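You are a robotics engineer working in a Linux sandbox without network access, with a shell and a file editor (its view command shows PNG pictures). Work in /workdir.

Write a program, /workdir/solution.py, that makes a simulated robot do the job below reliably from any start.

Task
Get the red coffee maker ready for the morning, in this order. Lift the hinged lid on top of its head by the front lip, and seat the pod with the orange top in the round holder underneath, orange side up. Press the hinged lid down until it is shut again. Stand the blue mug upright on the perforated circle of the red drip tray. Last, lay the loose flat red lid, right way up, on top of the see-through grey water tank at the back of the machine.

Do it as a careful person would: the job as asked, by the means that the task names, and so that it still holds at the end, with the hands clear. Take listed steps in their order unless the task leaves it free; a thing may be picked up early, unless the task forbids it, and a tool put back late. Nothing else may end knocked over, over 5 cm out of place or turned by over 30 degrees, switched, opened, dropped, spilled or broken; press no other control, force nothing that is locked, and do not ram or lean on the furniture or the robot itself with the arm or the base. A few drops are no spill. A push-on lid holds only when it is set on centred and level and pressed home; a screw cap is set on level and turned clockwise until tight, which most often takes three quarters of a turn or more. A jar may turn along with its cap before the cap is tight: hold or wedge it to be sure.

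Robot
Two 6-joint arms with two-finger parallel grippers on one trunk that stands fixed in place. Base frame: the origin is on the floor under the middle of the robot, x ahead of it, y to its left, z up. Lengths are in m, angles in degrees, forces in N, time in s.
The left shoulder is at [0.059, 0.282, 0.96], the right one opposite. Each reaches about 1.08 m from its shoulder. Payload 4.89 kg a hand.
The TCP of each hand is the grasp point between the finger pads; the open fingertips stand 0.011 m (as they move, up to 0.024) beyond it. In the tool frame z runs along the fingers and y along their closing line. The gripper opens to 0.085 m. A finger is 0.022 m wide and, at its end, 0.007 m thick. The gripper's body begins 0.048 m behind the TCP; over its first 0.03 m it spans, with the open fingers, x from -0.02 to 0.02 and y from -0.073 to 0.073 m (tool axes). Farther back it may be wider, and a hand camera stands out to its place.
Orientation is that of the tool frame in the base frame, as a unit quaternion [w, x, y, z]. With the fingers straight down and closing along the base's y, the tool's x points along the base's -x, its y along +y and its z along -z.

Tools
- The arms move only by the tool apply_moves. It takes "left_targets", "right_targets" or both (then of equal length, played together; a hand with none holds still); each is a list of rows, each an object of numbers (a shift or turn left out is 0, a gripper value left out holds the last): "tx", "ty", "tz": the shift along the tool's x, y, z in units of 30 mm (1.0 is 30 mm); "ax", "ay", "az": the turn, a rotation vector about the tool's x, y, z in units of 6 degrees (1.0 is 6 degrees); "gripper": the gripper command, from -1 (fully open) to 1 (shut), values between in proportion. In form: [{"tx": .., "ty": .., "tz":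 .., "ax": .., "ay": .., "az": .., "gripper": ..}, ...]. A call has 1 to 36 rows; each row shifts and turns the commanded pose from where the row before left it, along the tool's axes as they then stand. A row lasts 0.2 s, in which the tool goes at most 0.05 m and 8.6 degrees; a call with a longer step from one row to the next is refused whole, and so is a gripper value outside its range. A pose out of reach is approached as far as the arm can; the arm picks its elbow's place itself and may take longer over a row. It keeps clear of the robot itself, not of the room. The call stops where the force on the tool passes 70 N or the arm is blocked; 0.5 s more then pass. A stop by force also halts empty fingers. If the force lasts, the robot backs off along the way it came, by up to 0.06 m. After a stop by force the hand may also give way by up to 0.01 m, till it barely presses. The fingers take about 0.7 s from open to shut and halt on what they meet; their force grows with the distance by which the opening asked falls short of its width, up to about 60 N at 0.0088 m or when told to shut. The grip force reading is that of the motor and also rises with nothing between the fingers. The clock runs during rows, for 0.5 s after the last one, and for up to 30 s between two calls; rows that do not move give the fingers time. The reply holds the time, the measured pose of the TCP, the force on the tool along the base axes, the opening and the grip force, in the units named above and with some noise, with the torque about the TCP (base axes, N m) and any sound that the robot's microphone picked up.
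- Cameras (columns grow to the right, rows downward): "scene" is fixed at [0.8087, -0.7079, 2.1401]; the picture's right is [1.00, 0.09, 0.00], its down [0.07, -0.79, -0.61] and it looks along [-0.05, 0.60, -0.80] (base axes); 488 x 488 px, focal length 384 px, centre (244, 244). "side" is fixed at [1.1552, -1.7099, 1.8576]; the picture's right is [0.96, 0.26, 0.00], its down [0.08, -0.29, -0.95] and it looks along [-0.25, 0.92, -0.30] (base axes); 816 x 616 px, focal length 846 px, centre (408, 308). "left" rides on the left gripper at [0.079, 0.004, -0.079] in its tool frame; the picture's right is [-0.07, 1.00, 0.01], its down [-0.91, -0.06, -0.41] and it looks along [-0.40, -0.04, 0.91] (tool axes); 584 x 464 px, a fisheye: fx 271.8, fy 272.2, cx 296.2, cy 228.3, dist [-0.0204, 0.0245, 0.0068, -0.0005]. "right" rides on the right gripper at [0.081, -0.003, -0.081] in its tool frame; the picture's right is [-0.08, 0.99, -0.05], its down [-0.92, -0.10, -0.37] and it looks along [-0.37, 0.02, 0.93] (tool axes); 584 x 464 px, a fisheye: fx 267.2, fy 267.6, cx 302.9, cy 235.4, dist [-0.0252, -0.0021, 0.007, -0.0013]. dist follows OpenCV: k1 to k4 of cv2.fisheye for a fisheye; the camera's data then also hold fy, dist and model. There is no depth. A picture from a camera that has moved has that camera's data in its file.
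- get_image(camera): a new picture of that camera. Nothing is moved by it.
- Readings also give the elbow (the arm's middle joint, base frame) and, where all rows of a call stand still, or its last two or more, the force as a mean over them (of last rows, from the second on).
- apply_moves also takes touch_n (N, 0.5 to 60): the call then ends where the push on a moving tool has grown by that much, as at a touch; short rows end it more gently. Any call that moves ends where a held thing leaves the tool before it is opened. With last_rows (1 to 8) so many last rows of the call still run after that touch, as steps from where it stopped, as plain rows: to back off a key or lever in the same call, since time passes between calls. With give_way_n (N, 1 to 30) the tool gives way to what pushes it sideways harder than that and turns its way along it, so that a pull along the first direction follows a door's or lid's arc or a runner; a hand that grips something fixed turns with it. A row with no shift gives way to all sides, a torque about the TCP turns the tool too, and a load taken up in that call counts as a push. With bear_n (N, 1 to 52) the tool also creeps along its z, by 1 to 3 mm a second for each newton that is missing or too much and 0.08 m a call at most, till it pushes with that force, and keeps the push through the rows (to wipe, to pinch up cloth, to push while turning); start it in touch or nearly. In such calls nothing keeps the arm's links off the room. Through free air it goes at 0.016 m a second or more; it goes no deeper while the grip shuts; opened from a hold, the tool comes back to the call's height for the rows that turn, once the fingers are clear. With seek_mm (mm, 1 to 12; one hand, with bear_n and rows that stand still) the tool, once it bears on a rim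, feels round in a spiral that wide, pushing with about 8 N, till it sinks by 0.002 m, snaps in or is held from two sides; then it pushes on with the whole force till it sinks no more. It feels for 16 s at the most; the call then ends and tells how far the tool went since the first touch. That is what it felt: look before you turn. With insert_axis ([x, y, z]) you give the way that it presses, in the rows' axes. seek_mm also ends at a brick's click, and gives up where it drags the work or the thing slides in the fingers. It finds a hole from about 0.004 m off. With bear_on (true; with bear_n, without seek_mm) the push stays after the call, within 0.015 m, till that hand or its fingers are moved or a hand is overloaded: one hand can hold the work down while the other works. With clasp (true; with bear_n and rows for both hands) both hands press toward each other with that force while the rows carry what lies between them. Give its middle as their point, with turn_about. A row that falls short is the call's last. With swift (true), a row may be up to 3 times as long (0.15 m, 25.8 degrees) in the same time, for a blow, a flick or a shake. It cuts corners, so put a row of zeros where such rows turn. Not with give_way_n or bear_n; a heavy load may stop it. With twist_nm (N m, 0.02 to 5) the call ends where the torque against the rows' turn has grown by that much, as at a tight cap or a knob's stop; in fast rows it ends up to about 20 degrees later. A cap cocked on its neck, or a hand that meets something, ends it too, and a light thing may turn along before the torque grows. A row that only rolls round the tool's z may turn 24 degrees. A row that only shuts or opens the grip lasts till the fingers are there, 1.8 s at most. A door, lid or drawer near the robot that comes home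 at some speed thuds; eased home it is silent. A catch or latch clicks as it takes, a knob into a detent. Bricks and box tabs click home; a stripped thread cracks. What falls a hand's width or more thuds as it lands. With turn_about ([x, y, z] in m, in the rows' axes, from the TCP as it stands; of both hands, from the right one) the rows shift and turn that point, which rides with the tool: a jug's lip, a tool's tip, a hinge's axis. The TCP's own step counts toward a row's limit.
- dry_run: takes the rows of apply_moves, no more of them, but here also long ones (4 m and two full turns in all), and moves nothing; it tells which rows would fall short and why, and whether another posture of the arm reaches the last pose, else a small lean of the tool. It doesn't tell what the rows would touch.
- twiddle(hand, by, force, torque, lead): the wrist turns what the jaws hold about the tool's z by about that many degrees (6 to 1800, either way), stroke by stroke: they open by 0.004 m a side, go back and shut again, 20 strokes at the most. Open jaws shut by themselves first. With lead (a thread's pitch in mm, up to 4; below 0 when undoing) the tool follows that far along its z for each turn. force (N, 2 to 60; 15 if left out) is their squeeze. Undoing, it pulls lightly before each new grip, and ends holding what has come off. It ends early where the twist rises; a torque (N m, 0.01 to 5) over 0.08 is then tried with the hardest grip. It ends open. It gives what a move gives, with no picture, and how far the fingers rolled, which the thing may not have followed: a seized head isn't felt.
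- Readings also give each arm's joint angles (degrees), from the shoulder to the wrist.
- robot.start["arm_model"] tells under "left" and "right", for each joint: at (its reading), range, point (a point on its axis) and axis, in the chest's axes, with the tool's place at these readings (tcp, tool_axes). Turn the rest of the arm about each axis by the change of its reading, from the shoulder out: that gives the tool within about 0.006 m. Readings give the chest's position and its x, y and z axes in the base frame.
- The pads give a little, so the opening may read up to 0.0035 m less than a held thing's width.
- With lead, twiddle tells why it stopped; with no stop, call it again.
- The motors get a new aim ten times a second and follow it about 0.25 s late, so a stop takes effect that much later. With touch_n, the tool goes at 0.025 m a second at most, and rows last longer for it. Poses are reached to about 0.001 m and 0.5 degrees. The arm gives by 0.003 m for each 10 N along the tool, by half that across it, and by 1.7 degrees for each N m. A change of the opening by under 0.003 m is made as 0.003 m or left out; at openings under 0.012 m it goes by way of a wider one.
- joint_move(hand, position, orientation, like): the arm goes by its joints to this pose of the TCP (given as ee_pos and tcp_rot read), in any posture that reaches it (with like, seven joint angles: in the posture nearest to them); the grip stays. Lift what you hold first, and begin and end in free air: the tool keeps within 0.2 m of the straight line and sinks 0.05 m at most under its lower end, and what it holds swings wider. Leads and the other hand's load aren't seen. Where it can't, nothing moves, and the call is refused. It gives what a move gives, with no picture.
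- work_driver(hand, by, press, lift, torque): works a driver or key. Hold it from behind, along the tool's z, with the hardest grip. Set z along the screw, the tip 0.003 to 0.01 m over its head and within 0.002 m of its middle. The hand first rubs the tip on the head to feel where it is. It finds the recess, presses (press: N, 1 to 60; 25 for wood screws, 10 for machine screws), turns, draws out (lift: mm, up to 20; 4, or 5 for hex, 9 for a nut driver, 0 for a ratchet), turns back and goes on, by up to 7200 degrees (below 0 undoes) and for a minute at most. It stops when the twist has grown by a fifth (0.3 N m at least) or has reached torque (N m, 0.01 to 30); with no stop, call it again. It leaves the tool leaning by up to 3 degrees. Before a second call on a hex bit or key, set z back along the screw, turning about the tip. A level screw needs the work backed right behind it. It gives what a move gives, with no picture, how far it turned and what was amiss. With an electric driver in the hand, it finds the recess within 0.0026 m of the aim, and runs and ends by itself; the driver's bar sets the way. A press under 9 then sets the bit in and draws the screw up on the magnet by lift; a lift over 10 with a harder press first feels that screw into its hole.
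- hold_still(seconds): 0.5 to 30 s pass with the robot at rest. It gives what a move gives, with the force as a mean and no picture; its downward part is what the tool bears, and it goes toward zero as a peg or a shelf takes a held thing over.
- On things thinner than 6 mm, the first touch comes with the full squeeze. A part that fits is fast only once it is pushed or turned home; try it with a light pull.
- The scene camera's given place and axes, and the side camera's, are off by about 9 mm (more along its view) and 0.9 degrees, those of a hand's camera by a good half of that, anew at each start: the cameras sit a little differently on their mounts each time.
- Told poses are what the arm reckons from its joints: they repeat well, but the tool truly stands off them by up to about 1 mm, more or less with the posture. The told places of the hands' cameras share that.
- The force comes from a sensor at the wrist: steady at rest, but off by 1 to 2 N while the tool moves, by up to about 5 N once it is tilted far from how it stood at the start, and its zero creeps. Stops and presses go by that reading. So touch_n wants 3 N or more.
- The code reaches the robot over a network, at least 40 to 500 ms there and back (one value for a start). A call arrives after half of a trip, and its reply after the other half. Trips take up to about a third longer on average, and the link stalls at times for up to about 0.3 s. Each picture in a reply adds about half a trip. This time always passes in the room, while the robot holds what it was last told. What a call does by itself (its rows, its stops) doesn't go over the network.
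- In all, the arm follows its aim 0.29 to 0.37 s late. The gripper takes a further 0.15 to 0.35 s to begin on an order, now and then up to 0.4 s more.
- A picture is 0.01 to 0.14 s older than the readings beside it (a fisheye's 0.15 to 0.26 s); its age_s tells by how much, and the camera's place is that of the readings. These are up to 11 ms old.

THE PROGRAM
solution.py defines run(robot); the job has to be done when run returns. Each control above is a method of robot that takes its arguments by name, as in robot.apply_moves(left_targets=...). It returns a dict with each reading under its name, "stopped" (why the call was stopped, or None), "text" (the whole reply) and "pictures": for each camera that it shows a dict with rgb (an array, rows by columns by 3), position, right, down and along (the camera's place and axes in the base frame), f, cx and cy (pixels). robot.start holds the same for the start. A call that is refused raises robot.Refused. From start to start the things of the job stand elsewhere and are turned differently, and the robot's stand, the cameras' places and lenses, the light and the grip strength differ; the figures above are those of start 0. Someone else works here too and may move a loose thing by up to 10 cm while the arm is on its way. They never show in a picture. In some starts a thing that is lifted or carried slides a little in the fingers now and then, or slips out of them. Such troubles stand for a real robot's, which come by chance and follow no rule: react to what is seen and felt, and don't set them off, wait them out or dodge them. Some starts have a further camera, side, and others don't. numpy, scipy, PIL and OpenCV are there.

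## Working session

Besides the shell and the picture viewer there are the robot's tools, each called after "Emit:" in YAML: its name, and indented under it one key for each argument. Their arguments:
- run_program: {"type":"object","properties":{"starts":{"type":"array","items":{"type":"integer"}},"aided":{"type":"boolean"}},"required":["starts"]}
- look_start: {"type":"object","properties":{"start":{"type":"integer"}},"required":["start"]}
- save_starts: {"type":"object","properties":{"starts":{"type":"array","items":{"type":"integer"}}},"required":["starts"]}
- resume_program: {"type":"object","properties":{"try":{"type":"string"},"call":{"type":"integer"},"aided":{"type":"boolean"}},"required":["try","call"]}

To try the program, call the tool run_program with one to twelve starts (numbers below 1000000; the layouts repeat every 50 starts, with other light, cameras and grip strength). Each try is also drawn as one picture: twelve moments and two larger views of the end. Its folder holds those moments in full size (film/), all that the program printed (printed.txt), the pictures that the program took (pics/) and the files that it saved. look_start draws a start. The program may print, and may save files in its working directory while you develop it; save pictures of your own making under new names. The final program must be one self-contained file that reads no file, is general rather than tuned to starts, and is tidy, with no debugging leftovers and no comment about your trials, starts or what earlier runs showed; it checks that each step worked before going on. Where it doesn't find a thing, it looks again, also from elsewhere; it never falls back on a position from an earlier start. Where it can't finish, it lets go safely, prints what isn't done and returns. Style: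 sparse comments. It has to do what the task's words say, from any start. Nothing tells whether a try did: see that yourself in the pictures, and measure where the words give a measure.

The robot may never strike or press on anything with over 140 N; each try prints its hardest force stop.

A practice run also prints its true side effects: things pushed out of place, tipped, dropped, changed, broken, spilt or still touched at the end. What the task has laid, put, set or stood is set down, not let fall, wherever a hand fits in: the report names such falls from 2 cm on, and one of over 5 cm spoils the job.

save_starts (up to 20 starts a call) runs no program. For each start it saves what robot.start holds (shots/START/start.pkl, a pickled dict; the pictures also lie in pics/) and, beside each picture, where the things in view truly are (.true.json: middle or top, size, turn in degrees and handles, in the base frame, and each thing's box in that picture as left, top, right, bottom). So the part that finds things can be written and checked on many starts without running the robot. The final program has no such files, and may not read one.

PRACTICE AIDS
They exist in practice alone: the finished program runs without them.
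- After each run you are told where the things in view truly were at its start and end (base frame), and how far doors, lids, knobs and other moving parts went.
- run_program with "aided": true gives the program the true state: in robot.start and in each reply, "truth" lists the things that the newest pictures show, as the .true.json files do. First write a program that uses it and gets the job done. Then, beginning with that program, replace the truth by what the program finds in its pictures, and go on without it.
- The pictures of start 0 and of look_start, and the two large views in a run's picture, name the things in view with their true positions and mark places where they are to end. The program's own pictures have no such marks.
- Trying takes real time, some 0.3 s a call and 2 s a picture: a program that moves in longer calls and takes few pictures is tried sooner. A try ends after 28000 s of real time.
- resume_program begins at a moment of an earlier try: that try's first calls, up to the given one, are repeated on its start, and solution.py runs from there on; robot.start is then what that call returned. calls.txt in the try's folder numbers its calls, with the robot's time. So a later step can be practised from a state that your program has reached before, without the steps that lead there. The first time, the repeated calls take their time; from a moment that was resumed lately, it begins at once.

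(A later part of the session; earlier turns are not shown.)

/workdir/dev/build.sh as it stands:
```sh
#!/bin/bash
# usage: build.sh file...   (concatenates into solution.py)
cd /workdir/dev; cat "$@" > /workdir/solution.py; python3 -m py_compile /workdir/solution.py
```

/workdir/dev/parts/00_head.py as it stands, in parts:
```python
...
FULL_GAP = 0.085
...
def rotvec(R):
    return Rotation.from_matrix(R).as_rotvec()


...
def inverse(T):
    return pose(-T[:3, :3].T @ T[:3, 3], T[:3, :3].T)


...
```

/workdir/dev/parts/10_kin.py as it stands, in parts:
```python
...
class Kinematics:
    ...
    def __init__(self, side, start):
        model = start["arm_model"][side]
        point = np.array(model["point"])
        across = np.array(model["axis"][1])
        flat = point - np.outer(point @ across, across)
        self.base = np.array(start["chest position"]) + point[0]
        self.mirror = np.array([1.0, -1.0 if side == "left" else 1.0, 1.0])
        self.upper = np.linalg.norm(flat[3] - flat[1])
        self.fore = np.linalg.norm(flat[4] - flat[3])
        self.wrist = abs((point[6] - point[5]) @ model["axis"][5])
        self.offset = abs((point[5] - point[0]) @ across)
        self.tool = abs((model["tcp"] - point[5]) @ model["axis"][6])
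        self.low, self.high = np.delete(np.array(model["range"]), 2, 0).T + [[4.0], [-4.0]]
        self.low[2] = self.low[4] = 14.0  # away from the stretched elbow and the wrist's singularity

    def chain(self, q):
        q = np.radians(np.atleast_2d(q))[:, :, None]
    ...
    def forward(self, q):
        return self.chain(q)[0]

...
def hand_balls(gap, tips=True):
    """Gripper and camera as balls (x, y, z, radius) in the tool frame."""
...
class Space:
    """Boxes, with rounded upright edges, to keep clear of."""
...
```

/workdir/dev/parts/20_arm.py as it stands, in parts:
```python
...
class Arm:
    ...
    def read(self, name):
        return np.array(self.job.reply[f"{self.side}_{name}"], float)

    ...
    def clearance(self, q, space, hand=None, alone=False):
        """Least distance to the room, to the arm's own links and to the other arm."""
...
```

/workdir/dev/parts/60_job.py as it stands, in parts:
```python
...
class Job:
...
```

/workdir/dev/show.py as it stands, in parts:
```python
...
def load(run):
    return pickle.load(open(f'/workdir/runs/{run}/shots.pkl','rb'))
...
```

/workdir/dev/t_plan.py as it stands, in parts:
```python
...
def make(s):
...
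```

```bash
cd /workdir/dev; cat parts/70_carry.py x_dbg.py; cat lg.sh mkexp.py t_plan.py show.py lib.py
```

```text
    # ------------------------------------------------------------ carrying

    def carry_path(self, plan, thing, held, start, end):
        """Tool poses that take the held thing from start to end, low over the counter for as long as may be."""
        arm, space, balls = plan.arm, self.space(without=thing), thing.balls()
        hand = np.vstack([hand_balls(plan.grasp.width), np.column_stack([apply(held, balls[:, :3]), balls[:, 3]])])

        def coordinates(T):
            return np.concatenate([T[:3, 3] * 100, np.degrees(rotvec(T[:3, :3] @ end[:3, :3].T))])

        def tool_poses(line):
            T = np.tile(np.eye(4), (len(line), 1, 1))
            T[:, :3, 3] = line[:, :3] / 100
            T[:, :3, :3] = Rotation.from_rotvec(line[:, 3:], degrees=True).as_matrix() @ end[:3, :3]
            return T @ inverse(held)

        def clearance(line):
            return arm.rate(tool_poses(line), space, hand)[0]

        first, last = coordinates(start), coordinates(end)
        if clearance(np.array([first, last])).min() < -0.004:
            return None
        stops = [first, last]
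        if end[2, 3] - start[2, 3] > 0.1:
            outward = unit((arm.kin.base - end[:3, 3]) * (1, 1, 0))
            for distance in (11, 16, 22):
                high = last + np.concatenate([outward * distance, np.zeros(3)])
                low = np.concatenate([high[:2], first[2:3], high[3:]])
                if clearance(line_between(low, high)).min() > 0.028:
                    stops = [first, low, high, last]
                    break
        lower = np.min(stops, 0) - (15, 15, 0, 0, 0, 25)
        upper = np.max(stops, 0) + (15, 15, 18, 0, 0, 25)
        corners = [first]
        for a, b in zip(stops, stops[1:]):
            path = find_path(clearance, a, b, lower, upper, 0.025)
            if path is None:
                return None
            corners += path[1:]
        return list(tool_poses(np.vstack([line_between(a, b)[1:] for a, b in zip(corners, corners[1:])])))

    def plans(self, thing, source, goals):
        """The ways to take the thing and set it down at one of the goals, best first."""
        space, grasps, goals, plans = self.space(without=thing), thing.grasps(), np.array(goals), []
        lift, rise = self.lift_at(thing, source), self.lift_at(thing, goals[0])

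        def rate(arm, poses, width, height):
            stages = np.stack([poses, poses @ pose((0, 0, -HOVER)), pose(UP * height) @ poses], 1)
            usable = np.flatnonzero((arm.kin.slack(arm.kin.solve(stages)) > 4).reshape(-1, 3).all(1))
            hand = np.vstack([hand_balls(width, tips=False), hand_balls(width + WIDER, tips=False)[5:]])
            clear, q = arm.rate(stages[usable], space, hand)
            clear, q = clear.reshape(-1, 3).min(1), q.reshape(-1, 3, 6)
            cost = 5 * shortfall(clear, 0.02) + 5 * shortfall(arm.kin.slack(q).min(1), 18)
            good = (clear > 0.002) & (np.ptp(q, axis=1).max(1) < 50)
            return usable[good], cost[good], q[good, 0]

        for arm in self.arms.values():
            for width in sorted({grasp.width for grasp in grasps}):
                alike = [grasp for grasp in grasps if grasp.width == width]
                tools = np.array([grasp.T for grasp in alike])
                picks, pick_cost, pick_q = rate(arm, source @ tools, width, lift)
                for end, cost, q in zip(*rate(arm, (goals[None] @ tools[picks, None]).reshape(-1, 4, 4), width, rise)):
                    i, goal = divmod(end, len(goals))
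                    grasp, swing = alike[picks[i]], np.abs(q - pick_q[i]).max()
                    if swing < 170:
                        plans.append(Plan(grasp.cost + pick_cost[i] + cost + swing / 90, arm, grasp, goals[goal]))
        return sorted(plans, key=lambda plan: plan.cost)

    def plan_transfer(self, thing, source, goals):
        plans = self.plans(thing, source, goals)
        for plan in plans[:3] + plans[3::max(len(plans) // 12, 1)][:6]:
            ends = [shifted(T, UP * self.lift_at(thing, T)) for T in (source, plan.goal)]
            if self.carry_path(plan, thing, inverse(plan.grasp.T), *ends):
                return plan
        return None

    def plan_stopover(self, thing, goals, limit):
        """The way to a free spot on the counter from which the thing gets to its goal at under that cost."""
        m, space, spots = self.machine, self.space(without=thing), []
        for u in (-0.2, -0.12, -0.04):
            for v in (-0.3, -0.4, -0.5):
                place = apply(m.along_counter, np.array([u, v, 0]) * m.scale)
                around = place + np.vstack([CIRCLE * r * (thing.extent[0] / 2 + 0.01) for r in (0.3, 0.65, 1.0)])
                if space.distance(around + UP * 0.025).min() > 0.024:
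                    spots += [pose(place, turn(UP, yaw)) for yaw in thing.stopover_yaws]
        ranked = []
        for spot in spots:
            onward = [plan for plan in self.plans(thing, spot, goals)[:1] if plan.cost < limit]
            alike = [spot @ pose(R=turn(UP, yaw)) for yaw in thing.symmetry]
            there = onward and self.plans(thing, thing.T, alike)[:1]
            if there:
                ranked.append((2 * onward[0].cost + there[0].cost, alike))
        for _, alike in sorted(ranked, key=lambda entry: entry[0])[:8]:
            plan = self.plan_transfer(thing, thing.T, alike)
            if plan and self.plan_transfer(thing, plan.goal, goals):
                return plan
        return None

    def cover_for(self, thing):
        """What may hide the thing, or can't be told from it by its colour."""
        m = self.machine
        if thing is self.mug and np.linalg.norm(thing.T[:3, 3] - self.tray.circle()) < 0.08:
            return m.parts()[1:3]
        return m.parts() + m.bulk() + self.tray.parts() if thing.colour == "red" else []

    def pick(self, plan, thing):
        """Takes and lifts the thing; gives its pose in the tool frame."""
        arm, grasp = plan.arm, plan.grasp
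        self.park(arm.other)
        arm.travel(backed(thing.T @ grasp.T, HOVER), self.space(), gap=grasp.width + WIDER)
        hover, view = arm.tcp, self.picture(arm.side)
        fit = fit_standing(thing, thing.T, [view], self.cover_for(thing), (22, 15, 10, 6, 4, 3), resize=False)
        self.note("hover", fit, apart(fit.T, thing.T))
        if fit.share < 0.7 * thing.least_share or apart(fit.T, thing.T)[0] > 0.012:
            raise Trouble(f"the {thing.name} is no longer where it was")
        thing.T = fit.T if thing is self.tank_lid else pose(fit.T[:3, 3], thing.T[:3, :3])
        self.note("pick", thing)
        arm.follow([backed(thing.T @ grasp.T, 0.045), thing.T @ grasp.T], 0.025, touch_n=4)
        self.note("down", arm.force, apart(arm.tcp, thing.T @ grasp.T))
        if apart(arm.tcp, thing.T @ grasp.T)[0] > 0.005:
            arm.follow([hover], 0.08)
            raise Trouble(f"the fingers met something on the way to the {thing.name}")
        held = inverse(arm.tcp) @ thing.T
        arm.grip(grasp.width - thing.squeeze)
        self.note("gripped", arm.gap, arm.read("gripper_force"), arm.force)
        arm.follow([shifted(arm.tcp, UP * self.lift_at(thing, thing.T))], 0.06)
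        return self.check_hold(plan, thing, held)[0]

    def lift_at(self, thing, T):
        return LIFT if T[2, 3] < self.machine.counter + 0.01 else thing.rise

    def check_hold(self, plan, thing, held):
        """The thing's pose in the tool frame as a new picture shows it, and that picture."""
        arm = plan.arm
        thing.T = arm.tcp @ held
        view, pinch = self.picture(arm.side), arm.tcp @ pose((0, 0, tip_reach(plan.grasp.width) - 0.01))
        fit = fit_pose(thing, thing.T, [view], self.cover_for(thing), pinch, thing.play)
        self.note("hold", fit, fit.values * np.repeat([1000, 1], 3), arm.gap, arm.read("gripper_force"), arm.force, (thing, fit.T))
        if fit.share < 0.6 * thing.least_share or arm.gap < 0.001:
            self.release(plan)
            raise Trouble(f"the {thing.name} is not in the hand")
        thing.T = fit.T
        return inverse(arm.tcp) @ fit.T, view

    def carry(self, plan, thing, held, end):
        """Takes the held thing to end, the last stretch by feel. Gives its hold, and a picture if it got there."""
        arm = plan.arm
        for _ in range(4):
            path = self.carry_path(plan, thing, held, thing.T, end)
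            if path is None:
                break
            far = [i for i, T in enumerate(path) if apart(T, path[-1])[0] > 0.12 or apart(T, path[-1])[1] > 40]
            last_stretch = len(far) < 3
            if last_stretch:
                stopped = arm.follow(path, 0.025, 20, touch_n=6)
            else:
                stopped = arm.follow(path[:far[-1] + 1], 0.15, 30)
            self.note("carried", last_stretch, stopped)
            if stopped and last_stretch:
                passed = int(np.argmin([apart(T, arm.tcp)[0] for T in path]))
                arm.follow([path[max(passed - 2, 0)]], 0.04)
            held, view = self.check_hold(plan, thing, held)
            if last_stretch and not stopped:
                return held, view
        return held, None

    def lower(self, arm, thing, goal, held, offsets=()):
        """Lowers the thing until it bears; where it bears too early, tries the offsets beside the goal."""
        def above(height):
            return goal @ pose((*offset, height)) @ inverse(held)

        drop = thing.drop * (goal[2, 3] > self.machine.counter + 0.01)
        for offset in ((0, 0), *offsets):
            height = max((arm.tcp @ held)[2, 3] - goal[2, 3], drop + 0.005) + 0.003 * any(offset)
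            arm.follow([shifted(arm.tcp, UP * 0.003 * any(offset)), above(height)], 0.03)
            if not arm.follow([above(drop + 0.008)], 0.02, touch_n=4):
                arm.follow([above(drop - 0.004)], 0.005, touch_n=3.5)
            thing.T = arm.tcp @ held
            self.note("lowered", self.reply["stopped"], arm.force, (thing.T[:3, 3] - goal[:3, 3]) * 1000, thing)
            if thing.T[2, 3] - goal[2, 3] < drop + 0.0035:
                return

    def release(self, plan):
        plan.arm.grip(plan.grasp.width + 0.7 * WIDER)
        plan.arm.follow([backed(plan.arm.tcp, HOVER)], 0.06)

    def transfer(self, thing, goal_now):
        """Takes the thing to goal_now(view), or to a stopover if no good grasp leads there."""
        goal, source = goal_now(), thing.T
        goals = [goal @ pose(R=turn(UP, yaw)) for yaw in thing.yaws]
        plan = direct = self.plan_transfer(thing, source, goals)
        if direct is None or direct.cost > 5.5:
            plan = self.plan_stopover(thing, goals, direct.cost - 2 if direct else np.inf) or direct
        if plan is None:
            raise Trouble(f"no grasp takes the {thing.name} to its place")
        self.note("plan", thing.name, plan.cost, plan.arm.side, plan is not direct, 180 - lean_of(plan.grasp.T), plan.grasp.width)
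        self.last_arm, held = plan.arm, self.pick(plan, thing)
        for end in (plan.goal, source):
            held, view = self.carry(plan, thing, held, shifted(end, UP * self.lift_at(thing, end)))
            if view is not None:
                if plan is direct and end is plan.goal:
                    self.lower(plan.arm, thing, goal_now(view) @ inverse(goal) @ end, held, thing.offsets)
                else:
                    self.lower(plan.arm, thing, end, held)
                break
        else:
            plan.arm.follow([shifted(plan.arm.tcp, UP * (self.machine.counter - thing.T[2, 3]))], 0.025, touch_n=4)
        self.release(plan)

    def pod_goal(self, view=None):
        if view is not None:
            self.recheck_machine([view], placed(self.pod.T, self.pod.parts(None)))
        return pose(self.machine.at(Machine.HOLDER), self.machine.T[:3, :3])

    def mug_goal(self, view=None):
        return pose(self.tray.circle(), self.machine.T[:3, :3])

    def tank_goal(self, view=None):
        return pose(self.machine.at(Machine.TANK_TOP - UP * TankLid.SKIRT), self.machine.T[:3, :3])

    def inspect(self, thing, goal):
        """Measures the thing at its goal; tells whether it is there at all."""
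        arm, target = self.last_arm, goal[:3, 3] + UP * thing.seen_at
        views = [self.picture(arm.side)]
        views += filter(None, (self.look_from_base(target, elevation, 0.24, swing, [arm]) for swing, elevation in thing.sights))
        thing.T = pose(goal[:3, 3], turn(UP, heading(thing.T[:, 0])))
        fit = fit_pose(thing, thing.T, views, self.cover_for(thing), pose(target), (0.01, 0.01, 0.005, 6, 6, 6))
        self.note("inspect", fit, (fit.T[:3, 3] - goal[:3, 3]) * 1000, (thing, fit.T))
        thing.T = fit.T
        return fit.share > 0.6 * thing.least_share

    def bring(self, thing, goal_now):
        at_goal, why = False, f"the {thing.name} does not sit right"
        for _ in range(7):
            try:
                if not at_goal:
                    self.locate(thing)
                self.transfer(thing, goal_now)
            except Trouble as trouble:
                why = str(trouble)
                self.note("TROUBLE", why)
            goal = goal_now()
            at_goal = thing.T is not None and apart(thing.T, goal)[0] < 0.08 and self.inspect(thing, goal)
            if at_goal and thing.sits_at(goal):
                return
        raise Trouble(why)

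    def work(self):
        self.survey()
        self.open_lid()
        self.bring(self.pod, self.pod_goal)
        self.shut_lid()
        self.recheck_tray()
        self.bring(self.mug, self.mug_goal)
        self.bring(self.tank_lid, self.tank_goal)
        for arm in self.arms.values():
            self.park(arm)

import pickle, time, traceback
np.set_printoptions(precision=4,suppress=True,linewidth=200)
NAMES={'pod':'mild coffee pod','mug':'mug','tank lid':'water tank lid'}
class DJob(Job):
    def __init__(self,robot):
        self.truth={}; self.shots=[]; self.ncall=0; self.logf=open('log.txt','w'); self.take(robot.start); self.events=[]
        super().__init__(robot)
    def take(self,r):
        t=r.get('truth') or []
        if isinstance(t,dict): t=t.get('things',[])
        seen=set()
        for x in t:
            if x['name'] in seen: continue
            if x['name']=='mug' and 'mug' in self.truth and np.abs(np.sort(x['size'])-np.sort(self.mugsize)).max()>0.0015 and x['tilt']==0 and np.linalg.norm(np.array(x['centre'])-self.truth['mug']['centre'])>0.1: continue
            if x['name']=='mug' and 'mug' not in self.truth: self.mugsize=x['size']
            seen.add(x['name']); self.truth[x['name']]=x
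    def call(self,control,**kw):
        self.ncall+=1
        r=super().call(control,**kw); self.take(r)
        for l in r['text'].split('\n'):
            if any(w in l for w in ('sound','click','thud','heard')): self.note('SOUND',l)
        if r.get('stopped') and 'as much as was asked' not in r['stopped']: self.note('STOP',r['stopped'])
        return r
    def picture(self,name):
        v=super().picture(name); v.index=len(self.shots)
        self.shots.append(dict(name=name,picture=self.reply['pictures'][name],tcp=v.tcp,gap=v.gap,arms=v.arms,truth=dict(self.truth),call=self.ncall,
            machine=None if self.machine is None else self.machine.values,tray=None if self.tray is None else self.tray.values,things=[(t.T,t.size) for t in self.things]))
        return v
    def err(self,th,T):
        t=self.truth.get(NAMES[th.name])
        if t is None or T is None: return f'{th.name} at {np.round(T[:3,3],3)} lean {lean_of(T):.0f} {th.size}' if T is not None else ''
        c=apply(T,(0.02*th.k if th.name=='mug' else 0,0,th.height/2)); dy=wrap(heading(T[:,0])-t['yaw'])
        return f"{th.name} err {np.round((c-t['centre'])*1000,1)} yaw {0 if th.name=='pod' else wrap(2*dy)/2 if th.name!='mug' else dy:.1f} lean {lean_of(T):.1f}/{t['tilt']}"+(f" size {np.round((th.size*(2,1)-t['size'][1:])*1000,1)}" if th.name=='mug' else '')
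    def note(self,what,*a):
        out=[]
        for x in a:
            if isinstance(x,Fit): out.append(f'fit {x.share:.2f}/{x.count}')
            elif isinstance(x,Thing): out.append(self.err(x,x.T))
            elif isinstance(x,tuple) and len(x) and isinstance(x[0],Thing): out.append(self.err(*x))
            elif isinstance(x,str): out.append('TOUCH' if 'as much as was asked' in x else x[:160])
            elif x is None or isinstance(x,(bool,np.bool_)): out.append(str(x))
            else: out.append(' '.join(str(np.round(np.array(x,float),4 if np.abs(x).min()<0.1 and np.size(x)<3 else 1)).split()))
        if what in ('survey','recheck','recheck failed'):
            m=self.machine; L=self.truth.get('coffee maker lid')
            out.append(f'angle {m.angle:.1f}')
            if L: out.append(f"/{L['now']} err {np.round((m.at(m.HINGE)-L['pivot'])*1000,1)} yaw {wrap(m.yaw-heading(-np.array(L['axis']))):.1f}")
            elif what!='survey': out.append(f'moved {np.round((m.values-self.m0)[[0,1,3]]*(1000,1000,1),1)}')
            if what=='survey':
                self.m0=m.values
                if L: out.append(f"z0 {(m.counter-self.truth['mug']['foot_top_z'][0])*1000:.1f} circle {np.round((self.tray.circle()-self.truth['drip tray']['top'])*1000,1)}")
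                else: out.append(str(m.values))
        print(f"[{self.ncall} p{len(self.shots)-1} {self.reply['t']:.0f}s]",what,*out,file=self.logf,flush=True)

def run(robot):
    job=DJob(robot)
    try:
        job.work()
    except Exception:
        print(traceback.format_exc()[-90:]); print(traceback.format_exc()[-700:],file=job.logf,flush=True)
    pickle.dump(dict(shots=job.shots,mounts=job.mounts),open('shots.pkl','wb'))
#!/bin/bash
# lg.sh run [pattern]
grep -v -E "\] (course|in|gripped|down|pick|hover) " /workdir/runs/$1/log.txt | grep -E "${2:-.}" | sed -E 's/ +/ /g; s/\[ /[/g; s/ size .*//; s/ [0-9]+s\]/]/' | cut -c1-170
# usage: mkexp.py run shot_index body.py  -> solution.py that restores the job state of that shot and runs body(job)
import sys,pickle,glob,numpy as np
run,i,body=sys.argv[1],int(sys.argv[2]),sys.argv[3]
D=pickle.load(open(f'/workdir/runs/{run}/shots.pkl','rb')); s=D['shots'][i]
st=pickle.load(open(f"/workdir/shots/{int(run.split('start')[1])%50}/start.pkl",'rb'))
src=''.join(open(f).read() for f in sorted(glob.glob('parts/*.py')))+open('x_dbg.py').read().split('def run(robot)')[0]
from lib import *
eyes={}
for x in D['shots']:
    if x['tcp'] is not None: eyes[x['name']]=(inverse(x['tcp'])@told_pose(x['picture'])).tolist()
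src+=open(body).read()+f'''
def run(robot):
    robot.start.setdefault('arm_model',{st['arm_model']!r})
    r=robot.apply_moves(left_targets=[{{}}]); robot.start.update({{k:v for k,v in r.items() if k!='pictures'}})
    robot.start['pictures']={{n:dict(position=[0,0,0],right=[1,0,0],down=[0,1,0],along=[0,0,1]) for n in ('left','right','scene')}}
    job=DJob(robot)
    for n,e in {eyes!r}.items(): job.arms[n].eye=np.array(e)
    for n,v in { {k:v.tolist() for k,v in D['mounts'].items()} !r}.items(): job.mounts[n]=np.array(v)
    job.machine=Machine({s['machine'].tolist()}); job.tray=Tray(job.machine,{s['tray'].tolist()}); job.m0=job.machine.values
    job.main=job.nearest_arms(job.machine.at((0.02,-0.02,0.17)))[0]
    job.things=job.pod,job.mug,job.tank_lid=[kind(job.machine.scale) for kind in (Pod,Mug,TankLid)]
    for t,(T,size) in zip(job.things,{[(None if T is None else T.tolist(),z.tolist()) for T,z in s['things']]}): t.T=None if T is None else np.array(T); t.size=np.array(size)
    try: body(job)
    except Exception: print(traceback.format_exc()[-500:])
    pickle.dump(dict(shots=job.shots,mounts=job.mounts),open('shots.pkl','wb'))
'''
open('/workdir/solution.py','w').write(src)
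from lib import *
import time,sys
from multiprocessing import Pool
cv2.setNumThreads(1)
class R_: pass
class Done(Exception): pass
def make(s):
    r=R_(); r.start=pickle.load(open(f'/workdir/shots/{s}/start.pkl','rb')); t=truth(s); R,o,k=frame(t)
    import json
    t['mug']=[x for f in sorted(glob.glob(f'/workdir/shots/{s}/pics/*scene.true.json')) for x in json.load(open(f))['things'] if x['name']=='mug'][0]
    job=Job(r); job.notes=[]; job.note=lambda *a: job.notes.append(a)
    m=job.machine=Machine([*o,heading(R[:,0]),k,0]); job.main=job.nearest_arms(m.at((0.02,-0.02,0.17)))[0]
    tr=Tray(m); tr=Tray(m,[*tr.values[:2],t['drip tray']['yaw'],*tr.size]); v=tr.values.copy(); v[:2]+=(t['drip tray']['top']-tr.circle())[:2]; job.tray=Tray(m,v)
    job.things=job.pod,job.mug,job.tank_lid=[kind(k) for kind in (Pod,Mug,TankLid)]
    for th,n in zip(job.things,('mild coffee pod','mug','water tank lid')):
        x=t[n]; th.T=pose((*x['centre'][:2],o[2]),turn(UP,x['yaw']))
        if n=='mug': th.size=np.array([x['size'][1]/2,x['size'][2]]); th.T=th.T@pose((-(x['size'][0]-x['size'][1])/2,0,0))
    for side in SIDES: job.reply[side+'_joint angles']=np.insert(REST,2,0)
    return job
def one(s):
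    job=make(s); out=[f'{s}:']; m=job.machine
    def stop(*a): raise Done
    job.reach_in=stop
    for a,f in ((0,lambda:job.lift_lip(0)),(41,job.raise_lid),(75.5,job.shut_lid)):
        if 'l' not in what: break
        job.machine=Machine([*m.values[:5],a])
        try: f()
        except Done: out.append(f'{job.notes[-1][1]:.1f}')
        except Trouble: out.append('NONE')
    for c,th,a,goal,rise in (('p',job.pod,75.5,job.pod_goal,0.055),('m',job.mug,0,job.mug_goal,0.014),('t',job.tank_lid,0,job.tank_goal,0.02)):
        if c in what:
            job.machine=Machine([*m.values[:5],a]); t0=time.time()
            goals=[goal(None)@pose(R=turn(UP,y)) for y in th.yaws]
            p=job.plan_transfer(th,th.T,goals); via=''
            if p is None or p.cost>LIM[c]:
                so=job.plan_stopover(th,goals,p.cost-2 if p else 99); via=f'({p.cost:.1f})' if p else ''
                if so: p=job.plan_transfer(th,so.goal,goals); via+='via '
            if p:
                T=shifted(p.goal,UP*rise)@p.grasp.T; cl,q=p.arm.rate([T],job.space(without=th),hand_balls(p.grasp.width,False))
                out.append(f"| {via}{p.arm.side[0]} {p.cost:.1f} t{180-lean_of(p.grasp.T):.0f} w{p.grasp.width*1000:.0f} c{cl[0]*1000:.0f}"+(f" {time.time()-t0:.0f}s" if time.time()-t0>4 else ''))
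            else: out.append('| NONE')
        th.T=None
    return ' '.join(out)
LIM=dict(p=5.5,m=5.5,t=5.5)
if __name__=='__main__':
    what=sys.argv[1]
    with Pool(2) as p: print('\n'.join(p.map(one,list(map(int,sys.argv[2:])) or range(50))))
import sys
from lib import *
def load(run):
    return pickle.load(open(f'/workdir/runs/{run}/shots.pkl','rb'))
def view_of(D,i):
    s=D['shots'][i]; return View(s['name'],s['picture'],D['mounts'].get(s['name'],np.zeros(6)),s['tcp'],s['gap'],s['arms'])
if __name__=='__main__':
    D=load(sys.argv[1]); ims=[]
    for i in map(int,sys.argv[2:]):
        im=D['shots'][i]['picture']['rgb'][:,:,::-1].copy()
        im=cv2.resize(im,(584,464)); ims.append(vis.label(im,f"{i} {D['shots'][i]['name']}"))
    vis.grid(ims,min(3,len(ims)) if len(ims)!=4 else 2)
import sys,glob,pickle; sys.path.insert(0,'/workdir/dev')
import vis
from summ import truth,frame
exec(compile(''.join(open(f).read() for f in sorted(glob.glob('/workdir/dev/parts/*.py'))),'ALL','exec'))
```

```bash
cd /workdir; ls runs | tail -8; dev/lg.sh 020_start0 | head -40; grep -n "out of reach" -r runs/020_start0/*.txt | head; ls runs/020_start0; python3 -c "
import pickle
s=pickle.load(open('shots/0/start.pkl','rb')); print(s['arm_model']['left']); print(s['text'][:1500])"
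```

```text
017_start3
018_start3
019_start3
020_start0
020_start1
020_start21
020_start3
021_start0
[14 p7] survey fit 0.59/772 angle 0.3 /-0.0 err [-0.2 -0.5 -0.8] yaw -0.0 z0 1.4 circle [-1.2 0.5 -1.6]
[23 p9] recheck fit 0.60/230 angle 0.5 /-0.0 err [-0.1 -0.1 -0.8] yaw -0.1
[27 p9] twisted [-0.7 -9.7 0.3]
[28 p9] swept [-0.3 -6.2 -0.3] [0.0005 0.649 ]
[32 p11] recheck fit 0.63/299 angle 44.6 /43.7 err [0.1 -0.6 -0.8] yaw 0.5
[40 p13] recheck fit 0.64/299 angle 77.7 /77.2 err [-0.2 0.2 -0.8] yaw 0.4
[44 p15] located fit 0.93/38 pod err [-1.3 -1.3 1.2] yaw 0.0 lean 0.0/0
[44 p15] plan pod 4.6 left False 45.0 0.0486
[51 p17] hold fit 0.17/11 [0.3 0. 0.3 0.6 1.2 -0.6] 0.0476 17.2 [-0.5 -3.8 -0.5] pod err [-4.7 -1.3 0.8] yaw 0.0 lean 1.5/0
[53 p17] TROUBLE the pod is not in the hand
[80 p30] TROUBLE the pod is nowhere to be seen
[101 p41] TROUBLE the pod is nowhere to be seen
[122 p52] TROUBLE the pod is nowhere to be seen
[143 p63] TROUBLE the pod is nowhere to be seen
[164 p74] TROUBLE the pod is nowhere to be seen
[185 p85] TROUBLE the pod is nowhere to be seen
Traceback (most recent call last):
 File "solution.py", line 1747, in run
 job.work()
 ~~~~~~~~^^
 File "solution.py", line 1683, in work
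 self.bring(self.pod, self.pod_goal)
 ~~~~~~~~~~^^^^^^^^^^^^^^^^^^^^^^^^^
 File "solution.py", line 1678, in bring
 raise Trouble(why)
<run_path>.Trouble: the pod is nowhere to be seen
calls.txt
film
film.png
log.txt
pics
printed.txt
shots.pkl
solution.py
{'at': [0.59, -3.76, 0.0, 80.88, 77.03, 90.13, 0.29], 'range': [[-170.0, 170.0], [-95.0, 112.0], [0.0, 0.0], [2.0, 164.0], [-66.0, 273.0], [-170.0, 170.0], [-175.0, 175.0]], 'point': [[0.06, 0.42, 0.0], [0.0586, 0.282, 0.0], [0.0586, 0.282, 0.0], [0.032, 0.4133, 0.4241], [0.4142, 0.4093, 0.5115], [0.4128, 0.2823, 0.5115], [0.5127, 0.2815, 0.4113]], 'axis': [[0.0, 0.0, -1.0], [0.0104, 0.9999, 0.0], [0.0, 0.0, 0.0], [0.0104, 0.9999, 0.0], [-0.0104, -0.9999, 0.0], [0.9999, -0.0104, -0.0016], [0.0015, -0.0023, 1.0]], 'slides': [False, False, False, False, False, False, False], 'tcp': [0.5125, 0.2819, 0.2693], 'tool_axes': [[-1.0, 0.0054, 0.0016], [0.0054, 1.0, 0.0023], [-0.0015, 0.0023, -1.0]]}
t: 0.0
left_ee_pos: [0.5125, 0.282, 1.2292]
left_tcp_rot: [-0.001, 0.003, 1.0, 0.001]
left_ft_force: [0.0, 0.0, 0.0]
left_moment: [0.0, 0.0, 0.0]
left_finger_gap: 0.0853
left_gripper_force: 0.1
left_joint angles: [0.6, -3.8, 0.0, 80.9, 77.0, 90.1, 0.3]
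left_elbow: [0.032, 0.4128, 1.3839]
right_ee_pos: [0.5126, -0.2819, 1.2296]
right_tcp_rot: [0.0, 0.0, 1.0, 0.0]
right_ft_force: [0.0, 0.0, 0.0]
right_moment: [0.0, 0.0, 0.0]
right_finger_gap: 0.0853
right_gripper_force: 0.0
right_joint angles: [0.5, -3.8, 0.0, 80.9, 77.1, 90.0, 0.5]
right_elbow: [0.032, -0.413, 1.3841]
chest position: [0.0, -0.0, 0.9601]
chest axes: [[1.0, 0.0, 0.0], [0.0, 1.0, 0.0], [0.0, 0.0, 1.0]]
```

```bash
cd /workdir; cat runs/021_start0/printed.txt | cut -c1-600 | head -40; tail -45 solution.py | head -25
```

```text
        return f"{th.name} err {np.round((c-t['centre'])*1000,1)} yaw {0 if th.name=='pod' else wrap(2*dy)/2 if th.name!='mug' else dy:.1f} lean {lean_of(T):.1f}/{t['tilt']}"+(f" size {np.round((th.size*(2,1)-t['size'][1:])*1000,1)}" if th.name=='mug' else '')
    def note(self,what,*a):
        out=[]
        for x in a:
            if isinstance(x,Fit): out.append(f'fit {x.share:.2f}/{x.count}')
            elif isinstance(x,Thing): out.append(self.err(x,x.T))
            elif isinstance(x,tuple) and len(x) and isinstance(x[0],Thing): out.append(self.err(*x))
            elif isinstance(x,str): out.append('TOUCH' if 'as much as was asked' in x else x[:160])
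            elif x is None or isinstance(x,(bool,np.bool_)): out.append(str(x))
            else: out.append(' '.join(str(np.round(np.array(x,float),4 if np.abs(x).min()<0.1 and np.size(x)<3 else 1)).split()))
        if what in ('survey','recheck','recheck failed'):
            m=self.machine; L=self.truth.get('coffee maker lid')
            out.append(f'angle {m.angle:.1f}')
            if L: out.append(f"/{L['now']} err {np.round((m.at(m.HINGE)-L['pivot'])*1000,1)} yaw {wrap(m.yaw-heading(-np.array(L['axis']))):.1f}")
            elif what!='survey': out.append(f'moved {np.round((m.values-self.m0)[[0,1,3]]*(1000,1000,1),1)}')
            if what=='survey':
                self.m0=m.values
                if L: out.append(f"z0 {(m.counter-self.truth['mug']['foot_top_z'][0])*1000:.1f} circle {np.round((self.tray.circle()-self.truth['drip tray']['top'])*1000,1)}")
                else: out.append(str(m.values))
        print(f"[{self.ncall} p{len(self.shots)-1} {self.reply['t']:.0f}s]",what,*out,file=self.logf,flush=True)

def body(job):
    arm=job.main
    def ri(poses,gap):
        job.note('q',arm.joints)
```

```bash
cd /workdir; cat runs/021_start0/log.txt | cut -c1-900 | head -40; tail -22 solution.py | cut -c1-200 | head -8
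```

```text
[0 p-1 31s] course 0.0
[0 p-1 31s] q [ 34.7 24.4 63.1 121.7 147.2 87. ]
[1 p-1 32s] q [ 34.2 24.7 63.5 126. 146.9 75.7] [ 0.1 122.5]
t: 32.4
left_ee_pos: [0.7021, 0.0665, 1.3146]
left_tcp_rot: [0.532, -0.439, 0.723, 0.025]
left_ft_force: [-1.2, -6.3, 1.3]
left_moment: [0.34, 0.13, 0.62]
left_finger_gap: 0.0803
left_gripper_force: 0.1
left_joint angles: [34.2, 24.7, 0.0, 63.5, 126.0, 146.9, 75.7]
left_elbow: [0.2028, 0.3138, 1.346]
left hand out of reach, approached as far as the arm can: row 3 (row 3: the arm would meet the robot's body; short by 0.007 m and 7.0 degrees)
right_ee_pos: [0.3003, -0.3264, 1.355]
right_tcp_rot: [0.002, 0.086, 0.996, -0.001]
right_ft_force: [-0.2, -0.4, -0.2]
right_moment: [0.05, -0.02, 0.03]
right_finger_gap: 0.0853
right_gripper_force: 0.0
right_joint angles: [-9.9, -25.1, 0.0, 75.1, 50.2, 9
[2 p-1 34s] q [ 34.1 24.9 63.4 126.2 147.2 74.2] [ 0.1 121. ]
t: 33.5
left_ee_pos: [0.7033, 0.0677, 1.3152]
left_tcp_rot: [0.534, -0.431, 0.727, 0.034]
left_ft_force: [-1.1, -6.0, 1.8]
left_moment: [0.32, 0.19, 0.61]
left_finger_gap: 0.0803
left_gripper_force: 0.1
left_joint angles: [34.1, 24.9, 0.0, 63.4, 126.2, 147.2, 74.2]
left_elbow: [0.2039, 0.3139, 1.345]
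left hand out of reach, approached as far as the arm can: row 2 (row 2: the arm would meet the robot's body; short by 0.005 m and 4.0 degrees)
right_ee_pos: [0.3003, -0.3264, 1.3549]
right_tcp_rot: 
    def ri(poses,gap):
        job.note('q',arm.joints)
        arm.travel(backed(poses[0], 0.05), job.space(), gap=gap)
        job.note('q',arm.joints,apart(arm.tcp,backed(poses[0], 0.05))); print(job.reply['text'][:700],file=job.logf)
        arm.follow([backed(poses[0], 0.01)], 0.025, touch_n=5)
        job.note('q',arm.joints,apart(arm.tcp,backed(poses[0], 0.01))); print(job.reply['text'][:500],file=job.logf,flush=True)
    job.reach_in=ri; job.lift_lip(0)
```

```bash
cd /workdir/dev; cat > x_probe.py <<'EOF'

import pickle
def run(robot):
    Job.note=lambda *a:None
    job=Job(robot); out=[]
    for side,q3s in (('left',(-30,0,30,60,90,120,150,180,210,240)),('right',(60,120))):
      arm=job.arms[side]
      for q3 in q3s:
        for q4 in (16,25,35,45,60,90,120,135,145,155,164):
            q=np.array([0,5,65,q3,q4,-168.])
            mid=q.copy(); mid[4]=90
            qs=[arm.joints+(mid-arm.joints)*t for t in (0.25,0.5,0.75,1)]+[q+(0,0,0,0,0,12*i) for i in range(29)]
            poses=[arm.tcp]+list(arm.kin.forward(np.array(qs))); rows=[]
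            for a,b in zip(poses,poses[1:]):
                c=inverse(a)@b; v=np.concatenate([c[:3,3]/0.03,np.degrees(rotvec(c[:3,:3]))/6]); rows.append(dict(zip(("tx","ty","tz","ax","ay","az"),map(float,v))))
            try: t=robot.dry_run(**{side+'_targets':rows})['text']
            except robot.Refused as e: t='REFUSED '+str(e)
            out.append((side,np.array(qs),t))
    pickle.dump(out,open('probe.pkl','wb'))
EOF
./build.sh parts/*.py x_probe.py
```

```text
(no output)
```

Emit:
run_program:
  starts: [0]
  aided: true

```text
start 0: the program ran to its end; ended at 12 s after 132 calls; force stops 0; side effects: none; picture: runs/022_start0/film.png
truly, at the start (base frame, m): coffee maker lid middle [0.873, 0.19, 1.343], turned to -0.0 degrees (shut 0.0, open 80.0); mild coffee pod middle [0.841, -0.068, 1.046], turned -44.0 degrees; mug middle [0.644, -0.504, 1.076], turned -8.0 degrees; drip tray top [0.848, 0.155, 1.062], turned -33.0 degrees; water tank lid middle [0.878, -0.203, 1.034], turned -44.0 degrees; coffee maker water tank middle [0.966, 0.319, 1.187], turned 153.0 degrees; pod coffee maker middle [0.923, 0.239, 1.171], turned -28.0 degrees; coffee maker drip tray middle [0.864, 0.142, 1.043], turned -33.0 degrees
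truly, at the end (base frame, m): coffee maker lid middle [0.873, 0.19, 1.343], turned to -0.0 degrees (shut 0.0, open 80.0); mild coffee pod middle [0.841, -0.068, 1.046], turned -44.0 degrees; mug middle [0.644, -0.504, 1.076], turned -8.0 degrees; drip tray top [0.848, 0.155, 1.062], turned -33.0 degrees; water tank lid middle [0.878, -0.203, 1.034], turned -44.0 degrees; coffee maker water tank middle [0.966, 0.319, 1.187], turned 153.0 degrees; pod coffee maker middle [0.923, 0.239, 1.171], turned -28.0 degrees; coffee maker drip tray middle [0.864, 0.142, 1.043], turned -33.0 degrees
truly, parts that move: coffee maker lid turns from 0 (shut) to 80 (open) degrees: -0 at the start, -0 to -0 on the way, -0 at the end
```

```bash
cd /workdir/dev; python3 -c "
import pickle
D=pickle.load(open('../runs/022_start0/probe.pkl','rb'))
for i in (0,5,52,53): print(D[i][1][5],D[i][2][:700],'\n')
"
```

```text
[   0.    5.   65.  -30.   16. -156.] every row is in reach 

[   0.    5.   65.  -30.   90. -156.] every row is in reach 

[   0.    5.   65.   90.  145. -156.] every row is in reach 

[   0.    5.   65.   90.  155. -156.] left hand would fall short: row 7, 8, 9, 10, 11, 12, 13, 14, 15, 16, 17, 18, 19, 20, 21, 22, 23, 24, 25, 26, 27, 28, 29, 30, 31, 32, 33 (row 7: the arm would meet the robot's body; short by 0.0 m and 12.0 degrees; another posture of the arm reaches the last pose) 
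```

```bash
cd /workdir/dev; cat > t10.py <<'EOF'
from t_plan import *
import re
D=pickle.load(open('../runs/022_start0/probe.pkl','rb'))
job=make(0)
for side,qs,t in D:
    if 'every row' in t:
        c=job.arms[side].clearance(qs[4:],Space(),hand_balls(FULL_GAP),alone=True)
        if c.min()<0: print(side,qs[5][3:5],'ok; mine',round(c.min()*1000))
        continue
    m=re.search(r'\(row (\d+): (.*?);',t); r=int(m.group(1))
    rows=re.search(r'row ([\d, ]+) \(',t).group(1).split(', ')
    c=job.arms[side].clearance(qs[r-2:r],Space(),hand_balls(FULL_GAP),alone=True)
    print(side,qs[5][3:5],'first',r,qs[r-1][3:],len(rows),m.group(2)[-14:],np.round(c*1000))
EOF
python3 t10.py
```

```text
left [-30.  90.] ok; mine -31
left [-30. 120.] first 5 [ -30.  120. -168.] 29 e robot's body [  9. -44.]
left [-30. 135.] first 5 [ -30.  135. -168.] 29 e robot's body [  9. -48.]
left [-30. 145.] first 5 [ -30.  145. -168.] 29 e robot's body [  9. -56.]
left [-30. 155.] first 5 [ -30.  155. -168.] 29 e robot's body [  9. -35.]
left [-30. 164.] first 5 [ -30.  164. -168.] 29 e robot's body [  9. -23.]
left [  0. 120.] first 8 [   0.  120. -132.] 26 e robot's body [ -5. -12.]
left [  0. 135.] first 7 [   0.  135. -144.] 27 e robot's body [13.  5.]
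left [  0. 145.] first 7 [   0.  145. -144.] 27 e robot's body [10.  6.]
left [  0. 155.] first 7 [   0.  155. -144.] 27 e robot's body [7. 7.]
left [  0. 164.] first 7 [   0.  164. -144.] 27 e robot's body [10. 10.]
left [ 30. 120.] ok; mine -2
left [ 30. 135.] ok; mine -23
left [ 30. 145.] ok; mine -32
left [ 30. 155.] first 8 [  30.  155. -132.] 26 e robot's body [38. 29.]
left [ 30. 164.] first 7 [  30.  164. -144.] 27 e robot's body [39. 39.]
left [ 60. 145.] ok; mine -2
left [ 60. 155.] first 7 [  60.  155. -144.] 27 e robot's body [63. 58.]
left [ 60. 164.] first 7 [  60.  164. -144.] 27 e robot's body [61. 61.]
left [ 90. 155.] first 7 [  90.  155. -144.] 27 e robot's body [79. 71.]
left [ 90. 164.] first 7 [  90.  164. -144.] 27 e robot's body [73. 68.]
left [120. 155.] first 7 [ 120.  155. -144.] 27 e robot's body [82. 75.]
left [120. 164.] first 7 [ 120.  164. -144.] 27 e robot's body [73. 65.]
left [150. 155.] first 7 [ 150.  155. -144.] 27 e robot's body [75. 70.]
left [150. 164.] first 7 [ 150.  164. -144.] 27 e robot's body [61. 55.]
left [180. 155.] first 8 [ 180.  155. -132.] 26 e robot's body [56. 57.]
left [180. 164.] first 7 [ 180.  164. -144.] 27 e robot's body [41. 37.]
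left [210. 155.] first 7 [ 210.  155. -144.] 27 e robot's body [37. 36.]
left [210. 164.] first 5 [ 210.  164. -168.] 29 e robot's body [146.  20.]
left [240. 145.] ok; mine -19
left [240. 155.] first 5 [ 240.  155. -168.] 29 e robot's body [122.   5.]
left [240. 164.] first 5 [ 240.  164. -168.] 29 e robot's body [122. -12.]
right [ 60. 145.] ok; mine -2
right [ 60. 155.] first 7 [  60.  155. -144.] 27 e robot's body [63. 58.]
right [ 60. 164.] first 7 [  60.  164. -144.] 27 e robot's body [61. 61.]
right [120. 155.] first 7 [ 120.  155. -144.] 27 e robot's body [82. 75.]
right [120. 164.] first 7 [ 120.  164. -144.] 27 e robot's body [73. 65.]
```

```bash
cd /workdir/dev; python3 - <<'EOF'
p='parts/10_kin.py'; s=open(p).read()
s=s.replace("""        self.low[2] = self.low[4] = 14.0  # away from the stretched elbow and the wrist's singularity
""","""        self.low[2] = self.low[4] = 14.0  # away from the stretched elbow and the wrist's singularity
        self.high[4] = 144.0  # beyond this the hand meets its own wrist
""")
open(p,'w').write(s)
EOF
time python3 t_plan.py lpmt
```

```text
0: 0.6 0.9 1.9 | l 5.1 t55 w49 c30 | via l 0.9 t55 w12 c24 5s | via l 2.5 t57 w8 c36
1: 0.5 0.7 1.1 | l 2.1 t25 w49 c33 | r 1.4 t55 w12 c50 | via l 1.1 t24 w8 c51
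2: 0.5 0.7 1.0 | l 1.7 t15 w45 c30 | r 1.5 t55 w12 c35 | l 1.8 t12 w7 c45
3: 0.5 0.8 1.2 | l 2.4 t45 w46 c33 | r 2.8 t45 w12 c19 | via l 1.6 t42 w7 c45
4: 0.1 0.7 1.2 | l 2.0 t15 w51 c29 | l 2.8 t45 w12 c22 | (5.8)via l 1.4 t24 w8 c35 7s
5: 0.7 1.0 1.2 | l 3.6 t45 w45 c20 | r 1.1 t55 w12 c47 | via l 1.8 t42 w7 c45
6: 0.7 1.0 1.2 | l 2.4 t35 w50 c33 | l 2.8 t55 w12 c18 | via l 1.4 t34 w8 c49
7: 1.0 1.0 1.2 | l 1.7 t15 w45 c22 | r 1.1 t55 w12 c47 | (6.7)via l 1.1 t24 w7 c45
8: 0.5 0.8 1.2 | l 2.4 t25 w45 c22 | r 1.1 t55 w12 c44 | via l 1.4 t34 w7 c47
9: 0.3 0.7 1.5 | l 2.5 t45 w49 c37 | r 1.4 t55 w12 c64 | l 5.4 t57 w8 c36
10: 1.0 1.0 1.2 | l 2.4 t45 w50 c26 | r 2.0 t45 w12 c23 | via l 1.6 t34 w8 c49
11: 0.5 0.7 1.0 | l 2.0 t25 w46 c29 | via r 0.9 t55 w12 c45 7s | l 3.0 t24 w7 c47
12: 0.0 0.0 2.5 | r 2.4 t25 w48 c33 | r 3.7 t45 w12 c13 | (6.8)r 6.8 t42 w39 c23
13: 0.8 1.0 1.2 | l 2.4 t35 w48 c31 | r 5.4 t42 w11 c7 | via l 1.4 t34 w8 c49
14: 0.5 0.8 1.2 | l 2.6 t45 w48 c36 | r 1.2 t55 w12 c61 | via l 1.6 t42 w8 c45
15: 0.0 0.0 2.5 | r 2.4 t25 w50 c36 | via r 0.8 t55 w12 c45 7s | NONE
16: 1.0 1.0 1.2 | l 1.7 t15 w45 c22 | r 1.3 t55 w12 c52 | via l 0.7 t12 w7 c45
17: 0.5 0.7 1.1 | l 2.1 t25 w46 c29 | l 0.9 t55 w12 c22 | l 3.0 t24 w7 c47
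18: 1.0 1.0 1.2 | l 2.6 t35 w51 c21 | r 1.6 t55 w12 c58 | via l 1.6 t42 w8 c45
19: 0.5 0.7 1.2 | l 2.5 t35 w50 c33 | (6.2)via l 1.1 t55 w12 c17 7s | via l 1.7 t42 w8 c45 4s
20: 1.0 1.0 1.5 | l 2.4 t45 w50 c27 | via l 0.9 t55 w12 c25 6s | (6.6)via l 1.7 t42 w8 c45
21: 1.0 1.0 1.4 | l 2.4 t45 w50 c26 | l 1.2 t55 w12 c15 | via l 1.7 t42 w8 c45
22: 0.5 0.9 1.5 | l 2.9 t45 w50 c26 | r 1.3 t55 w12 c71 | via l 1.9 t50 w8 c40
23: 0.6 1.0 1.2 | l 2.4 t35 w45 c16 | r 2.0 t55 w12 c30 | via l 1.6 t42 w7 c45
24: 0.4 0.7 1.2 | l 2.6 t35 w49 c31 | r 5.5 t56 w11 c11 | via l 1.6 t42 w8 c45
25: 1.0 1.0 1.2 | l 2.4 t45 w50 c27 | r 2.9 t45 w12 c39 | l 5.1 t24 w8 c53
26: 0.9 1.0 1.5 | l 2.4 t45 w49 c25 | via r 1.0 t55 w12 c53 5s | via l 1.6 t42 w8 c45
27: 0.9 1.0 1.2 | l 2.1 t25 w44 c28 | r 1.2 t55 w12 c55 | l 5.5 t42 w36 c36
28: 0.5 0.8 1.2 | l 2.7 t35 w50 c21 | (6.3)via r 0.8 t55 w12 c39 9s | via l 1.6 t42 w8 c45
29: 0.7 1.0 1.5 | l 2.5 t45 w50 c26 | l 1.8 t55 w12 c20 | via l 1.9 t50 w8 c40
30: 1.0 1.0 1.2 | l 2.8 t35 w50 c20 | r 1.8 t45 w12 c43 | via l 1.4 t34 w8 c49
31: 1.0 1.0 1.2 | l 3.3 t45 w50 c26 | r 4.2 t45 w12 c28 | via l 1.6 t42 w8 c45
32: 0.7 1.0 1.2 | l 2.4 t35 w45 c15 | r 1.1 t55 w12 c58 | via l 1.4 t34 w7 c46
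33: 0.8 1.0 1.2 | (6.1)via l 2.5 t45 w50 c39 | l 1.5 t45 w12 c20 | via l 1.7 t42 w8 c45
34: 0.8 1.0 1.9 | (7.8)l 7.8 t55 w49 c16 | via l 0.9 t55 w12 c42 5s | via l 2.7 t57 w8 c36
35: 0.5 0.8 1.2 | l 2.5 t45 w46 c33 | r 1.1 t55 w12 c59 | via l 1.6 t42 w7 c45
36: 0.5 0.8 1.2 | l 2.2 t25 w44 c20 | r 1.1 t55 w12 c48 | via l 1.1 t24 w7 c45
37: 0.9 1.0 1.2 | l 2.8 t45 w50 c26 | r 1.1 t55 w12 c40 | via l 1.6 t42 w8 c45
38: 0.7 1.0 1.2 | l 2.1 t25 w45 c29 | r 2.7 t45 w12 c24 | l 3.9 t42 w37 c36
39: 0.7 1.0 1.2 | l 2.5 t45 w51 c39 | r 3.1 t45 w12 c35 | via l 1.6 t42 w8 c45
40: 0.6 0.9 1.2 | l 1.8 t15 w49 c28 | (6.4)via l 0.7 t55 w12 c20 8s | via l 1.1 t24 w8 c51
41: 1.0 1.0 1.2 | l 2.4 t45 w49 c25 | r 2.8 t45 w12 c36 | (5.6)via l 1.6 t42 w8 c45
42: 1.1 1.0 1.5 | l 2.4 t45 w50 c27 | via l 1.0 t55 w12 c23 5s | via l 1.7 t42 w8 c45
43: 1.0 1.0 1.5 | l 5.4 t55 w50 c31 | r 1.1 t55 w12 c62 | via l 2.0 t50 w8 c40
44: 0.5 0.7 1.5 | l 2.8 t45 w50 c26 | r 3.6 t45 w12 c9 | via l 1.9 t50 w8 c40
45: 1.1 1.0 1.2 | l 2.4 t45 w48 c24 | r 2.6 t45 w12 c17 | via l 1.1 t24 w8 c50
46: 0.7 1.0 1.2 | l 2.2 t25 w45 c21 | r 1.4 t55 w12 c32 | via l 1.0 t24 w7 c46
47: 1.0 1.0 1.5 | l 3.6 t45 w49 c25 | l 1.9 t55 w12 c25 | via l 2.0 t42 w8 c45
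48: 0.8 1.0 1.2 | l 2.0 t25 w45 c29 | r 1.2 t55 w12 c43 | via l 1.1 t24 w7 c46
49: 0.9 1.0 1.2 | l 2.1 t25 w49 c26 | r 4.6 t42 w11 c8 | (9.4)via l 1.1 t24 w8 c52
real	1m59.522s
user	3m34.710s
sys	0m2.307s
```

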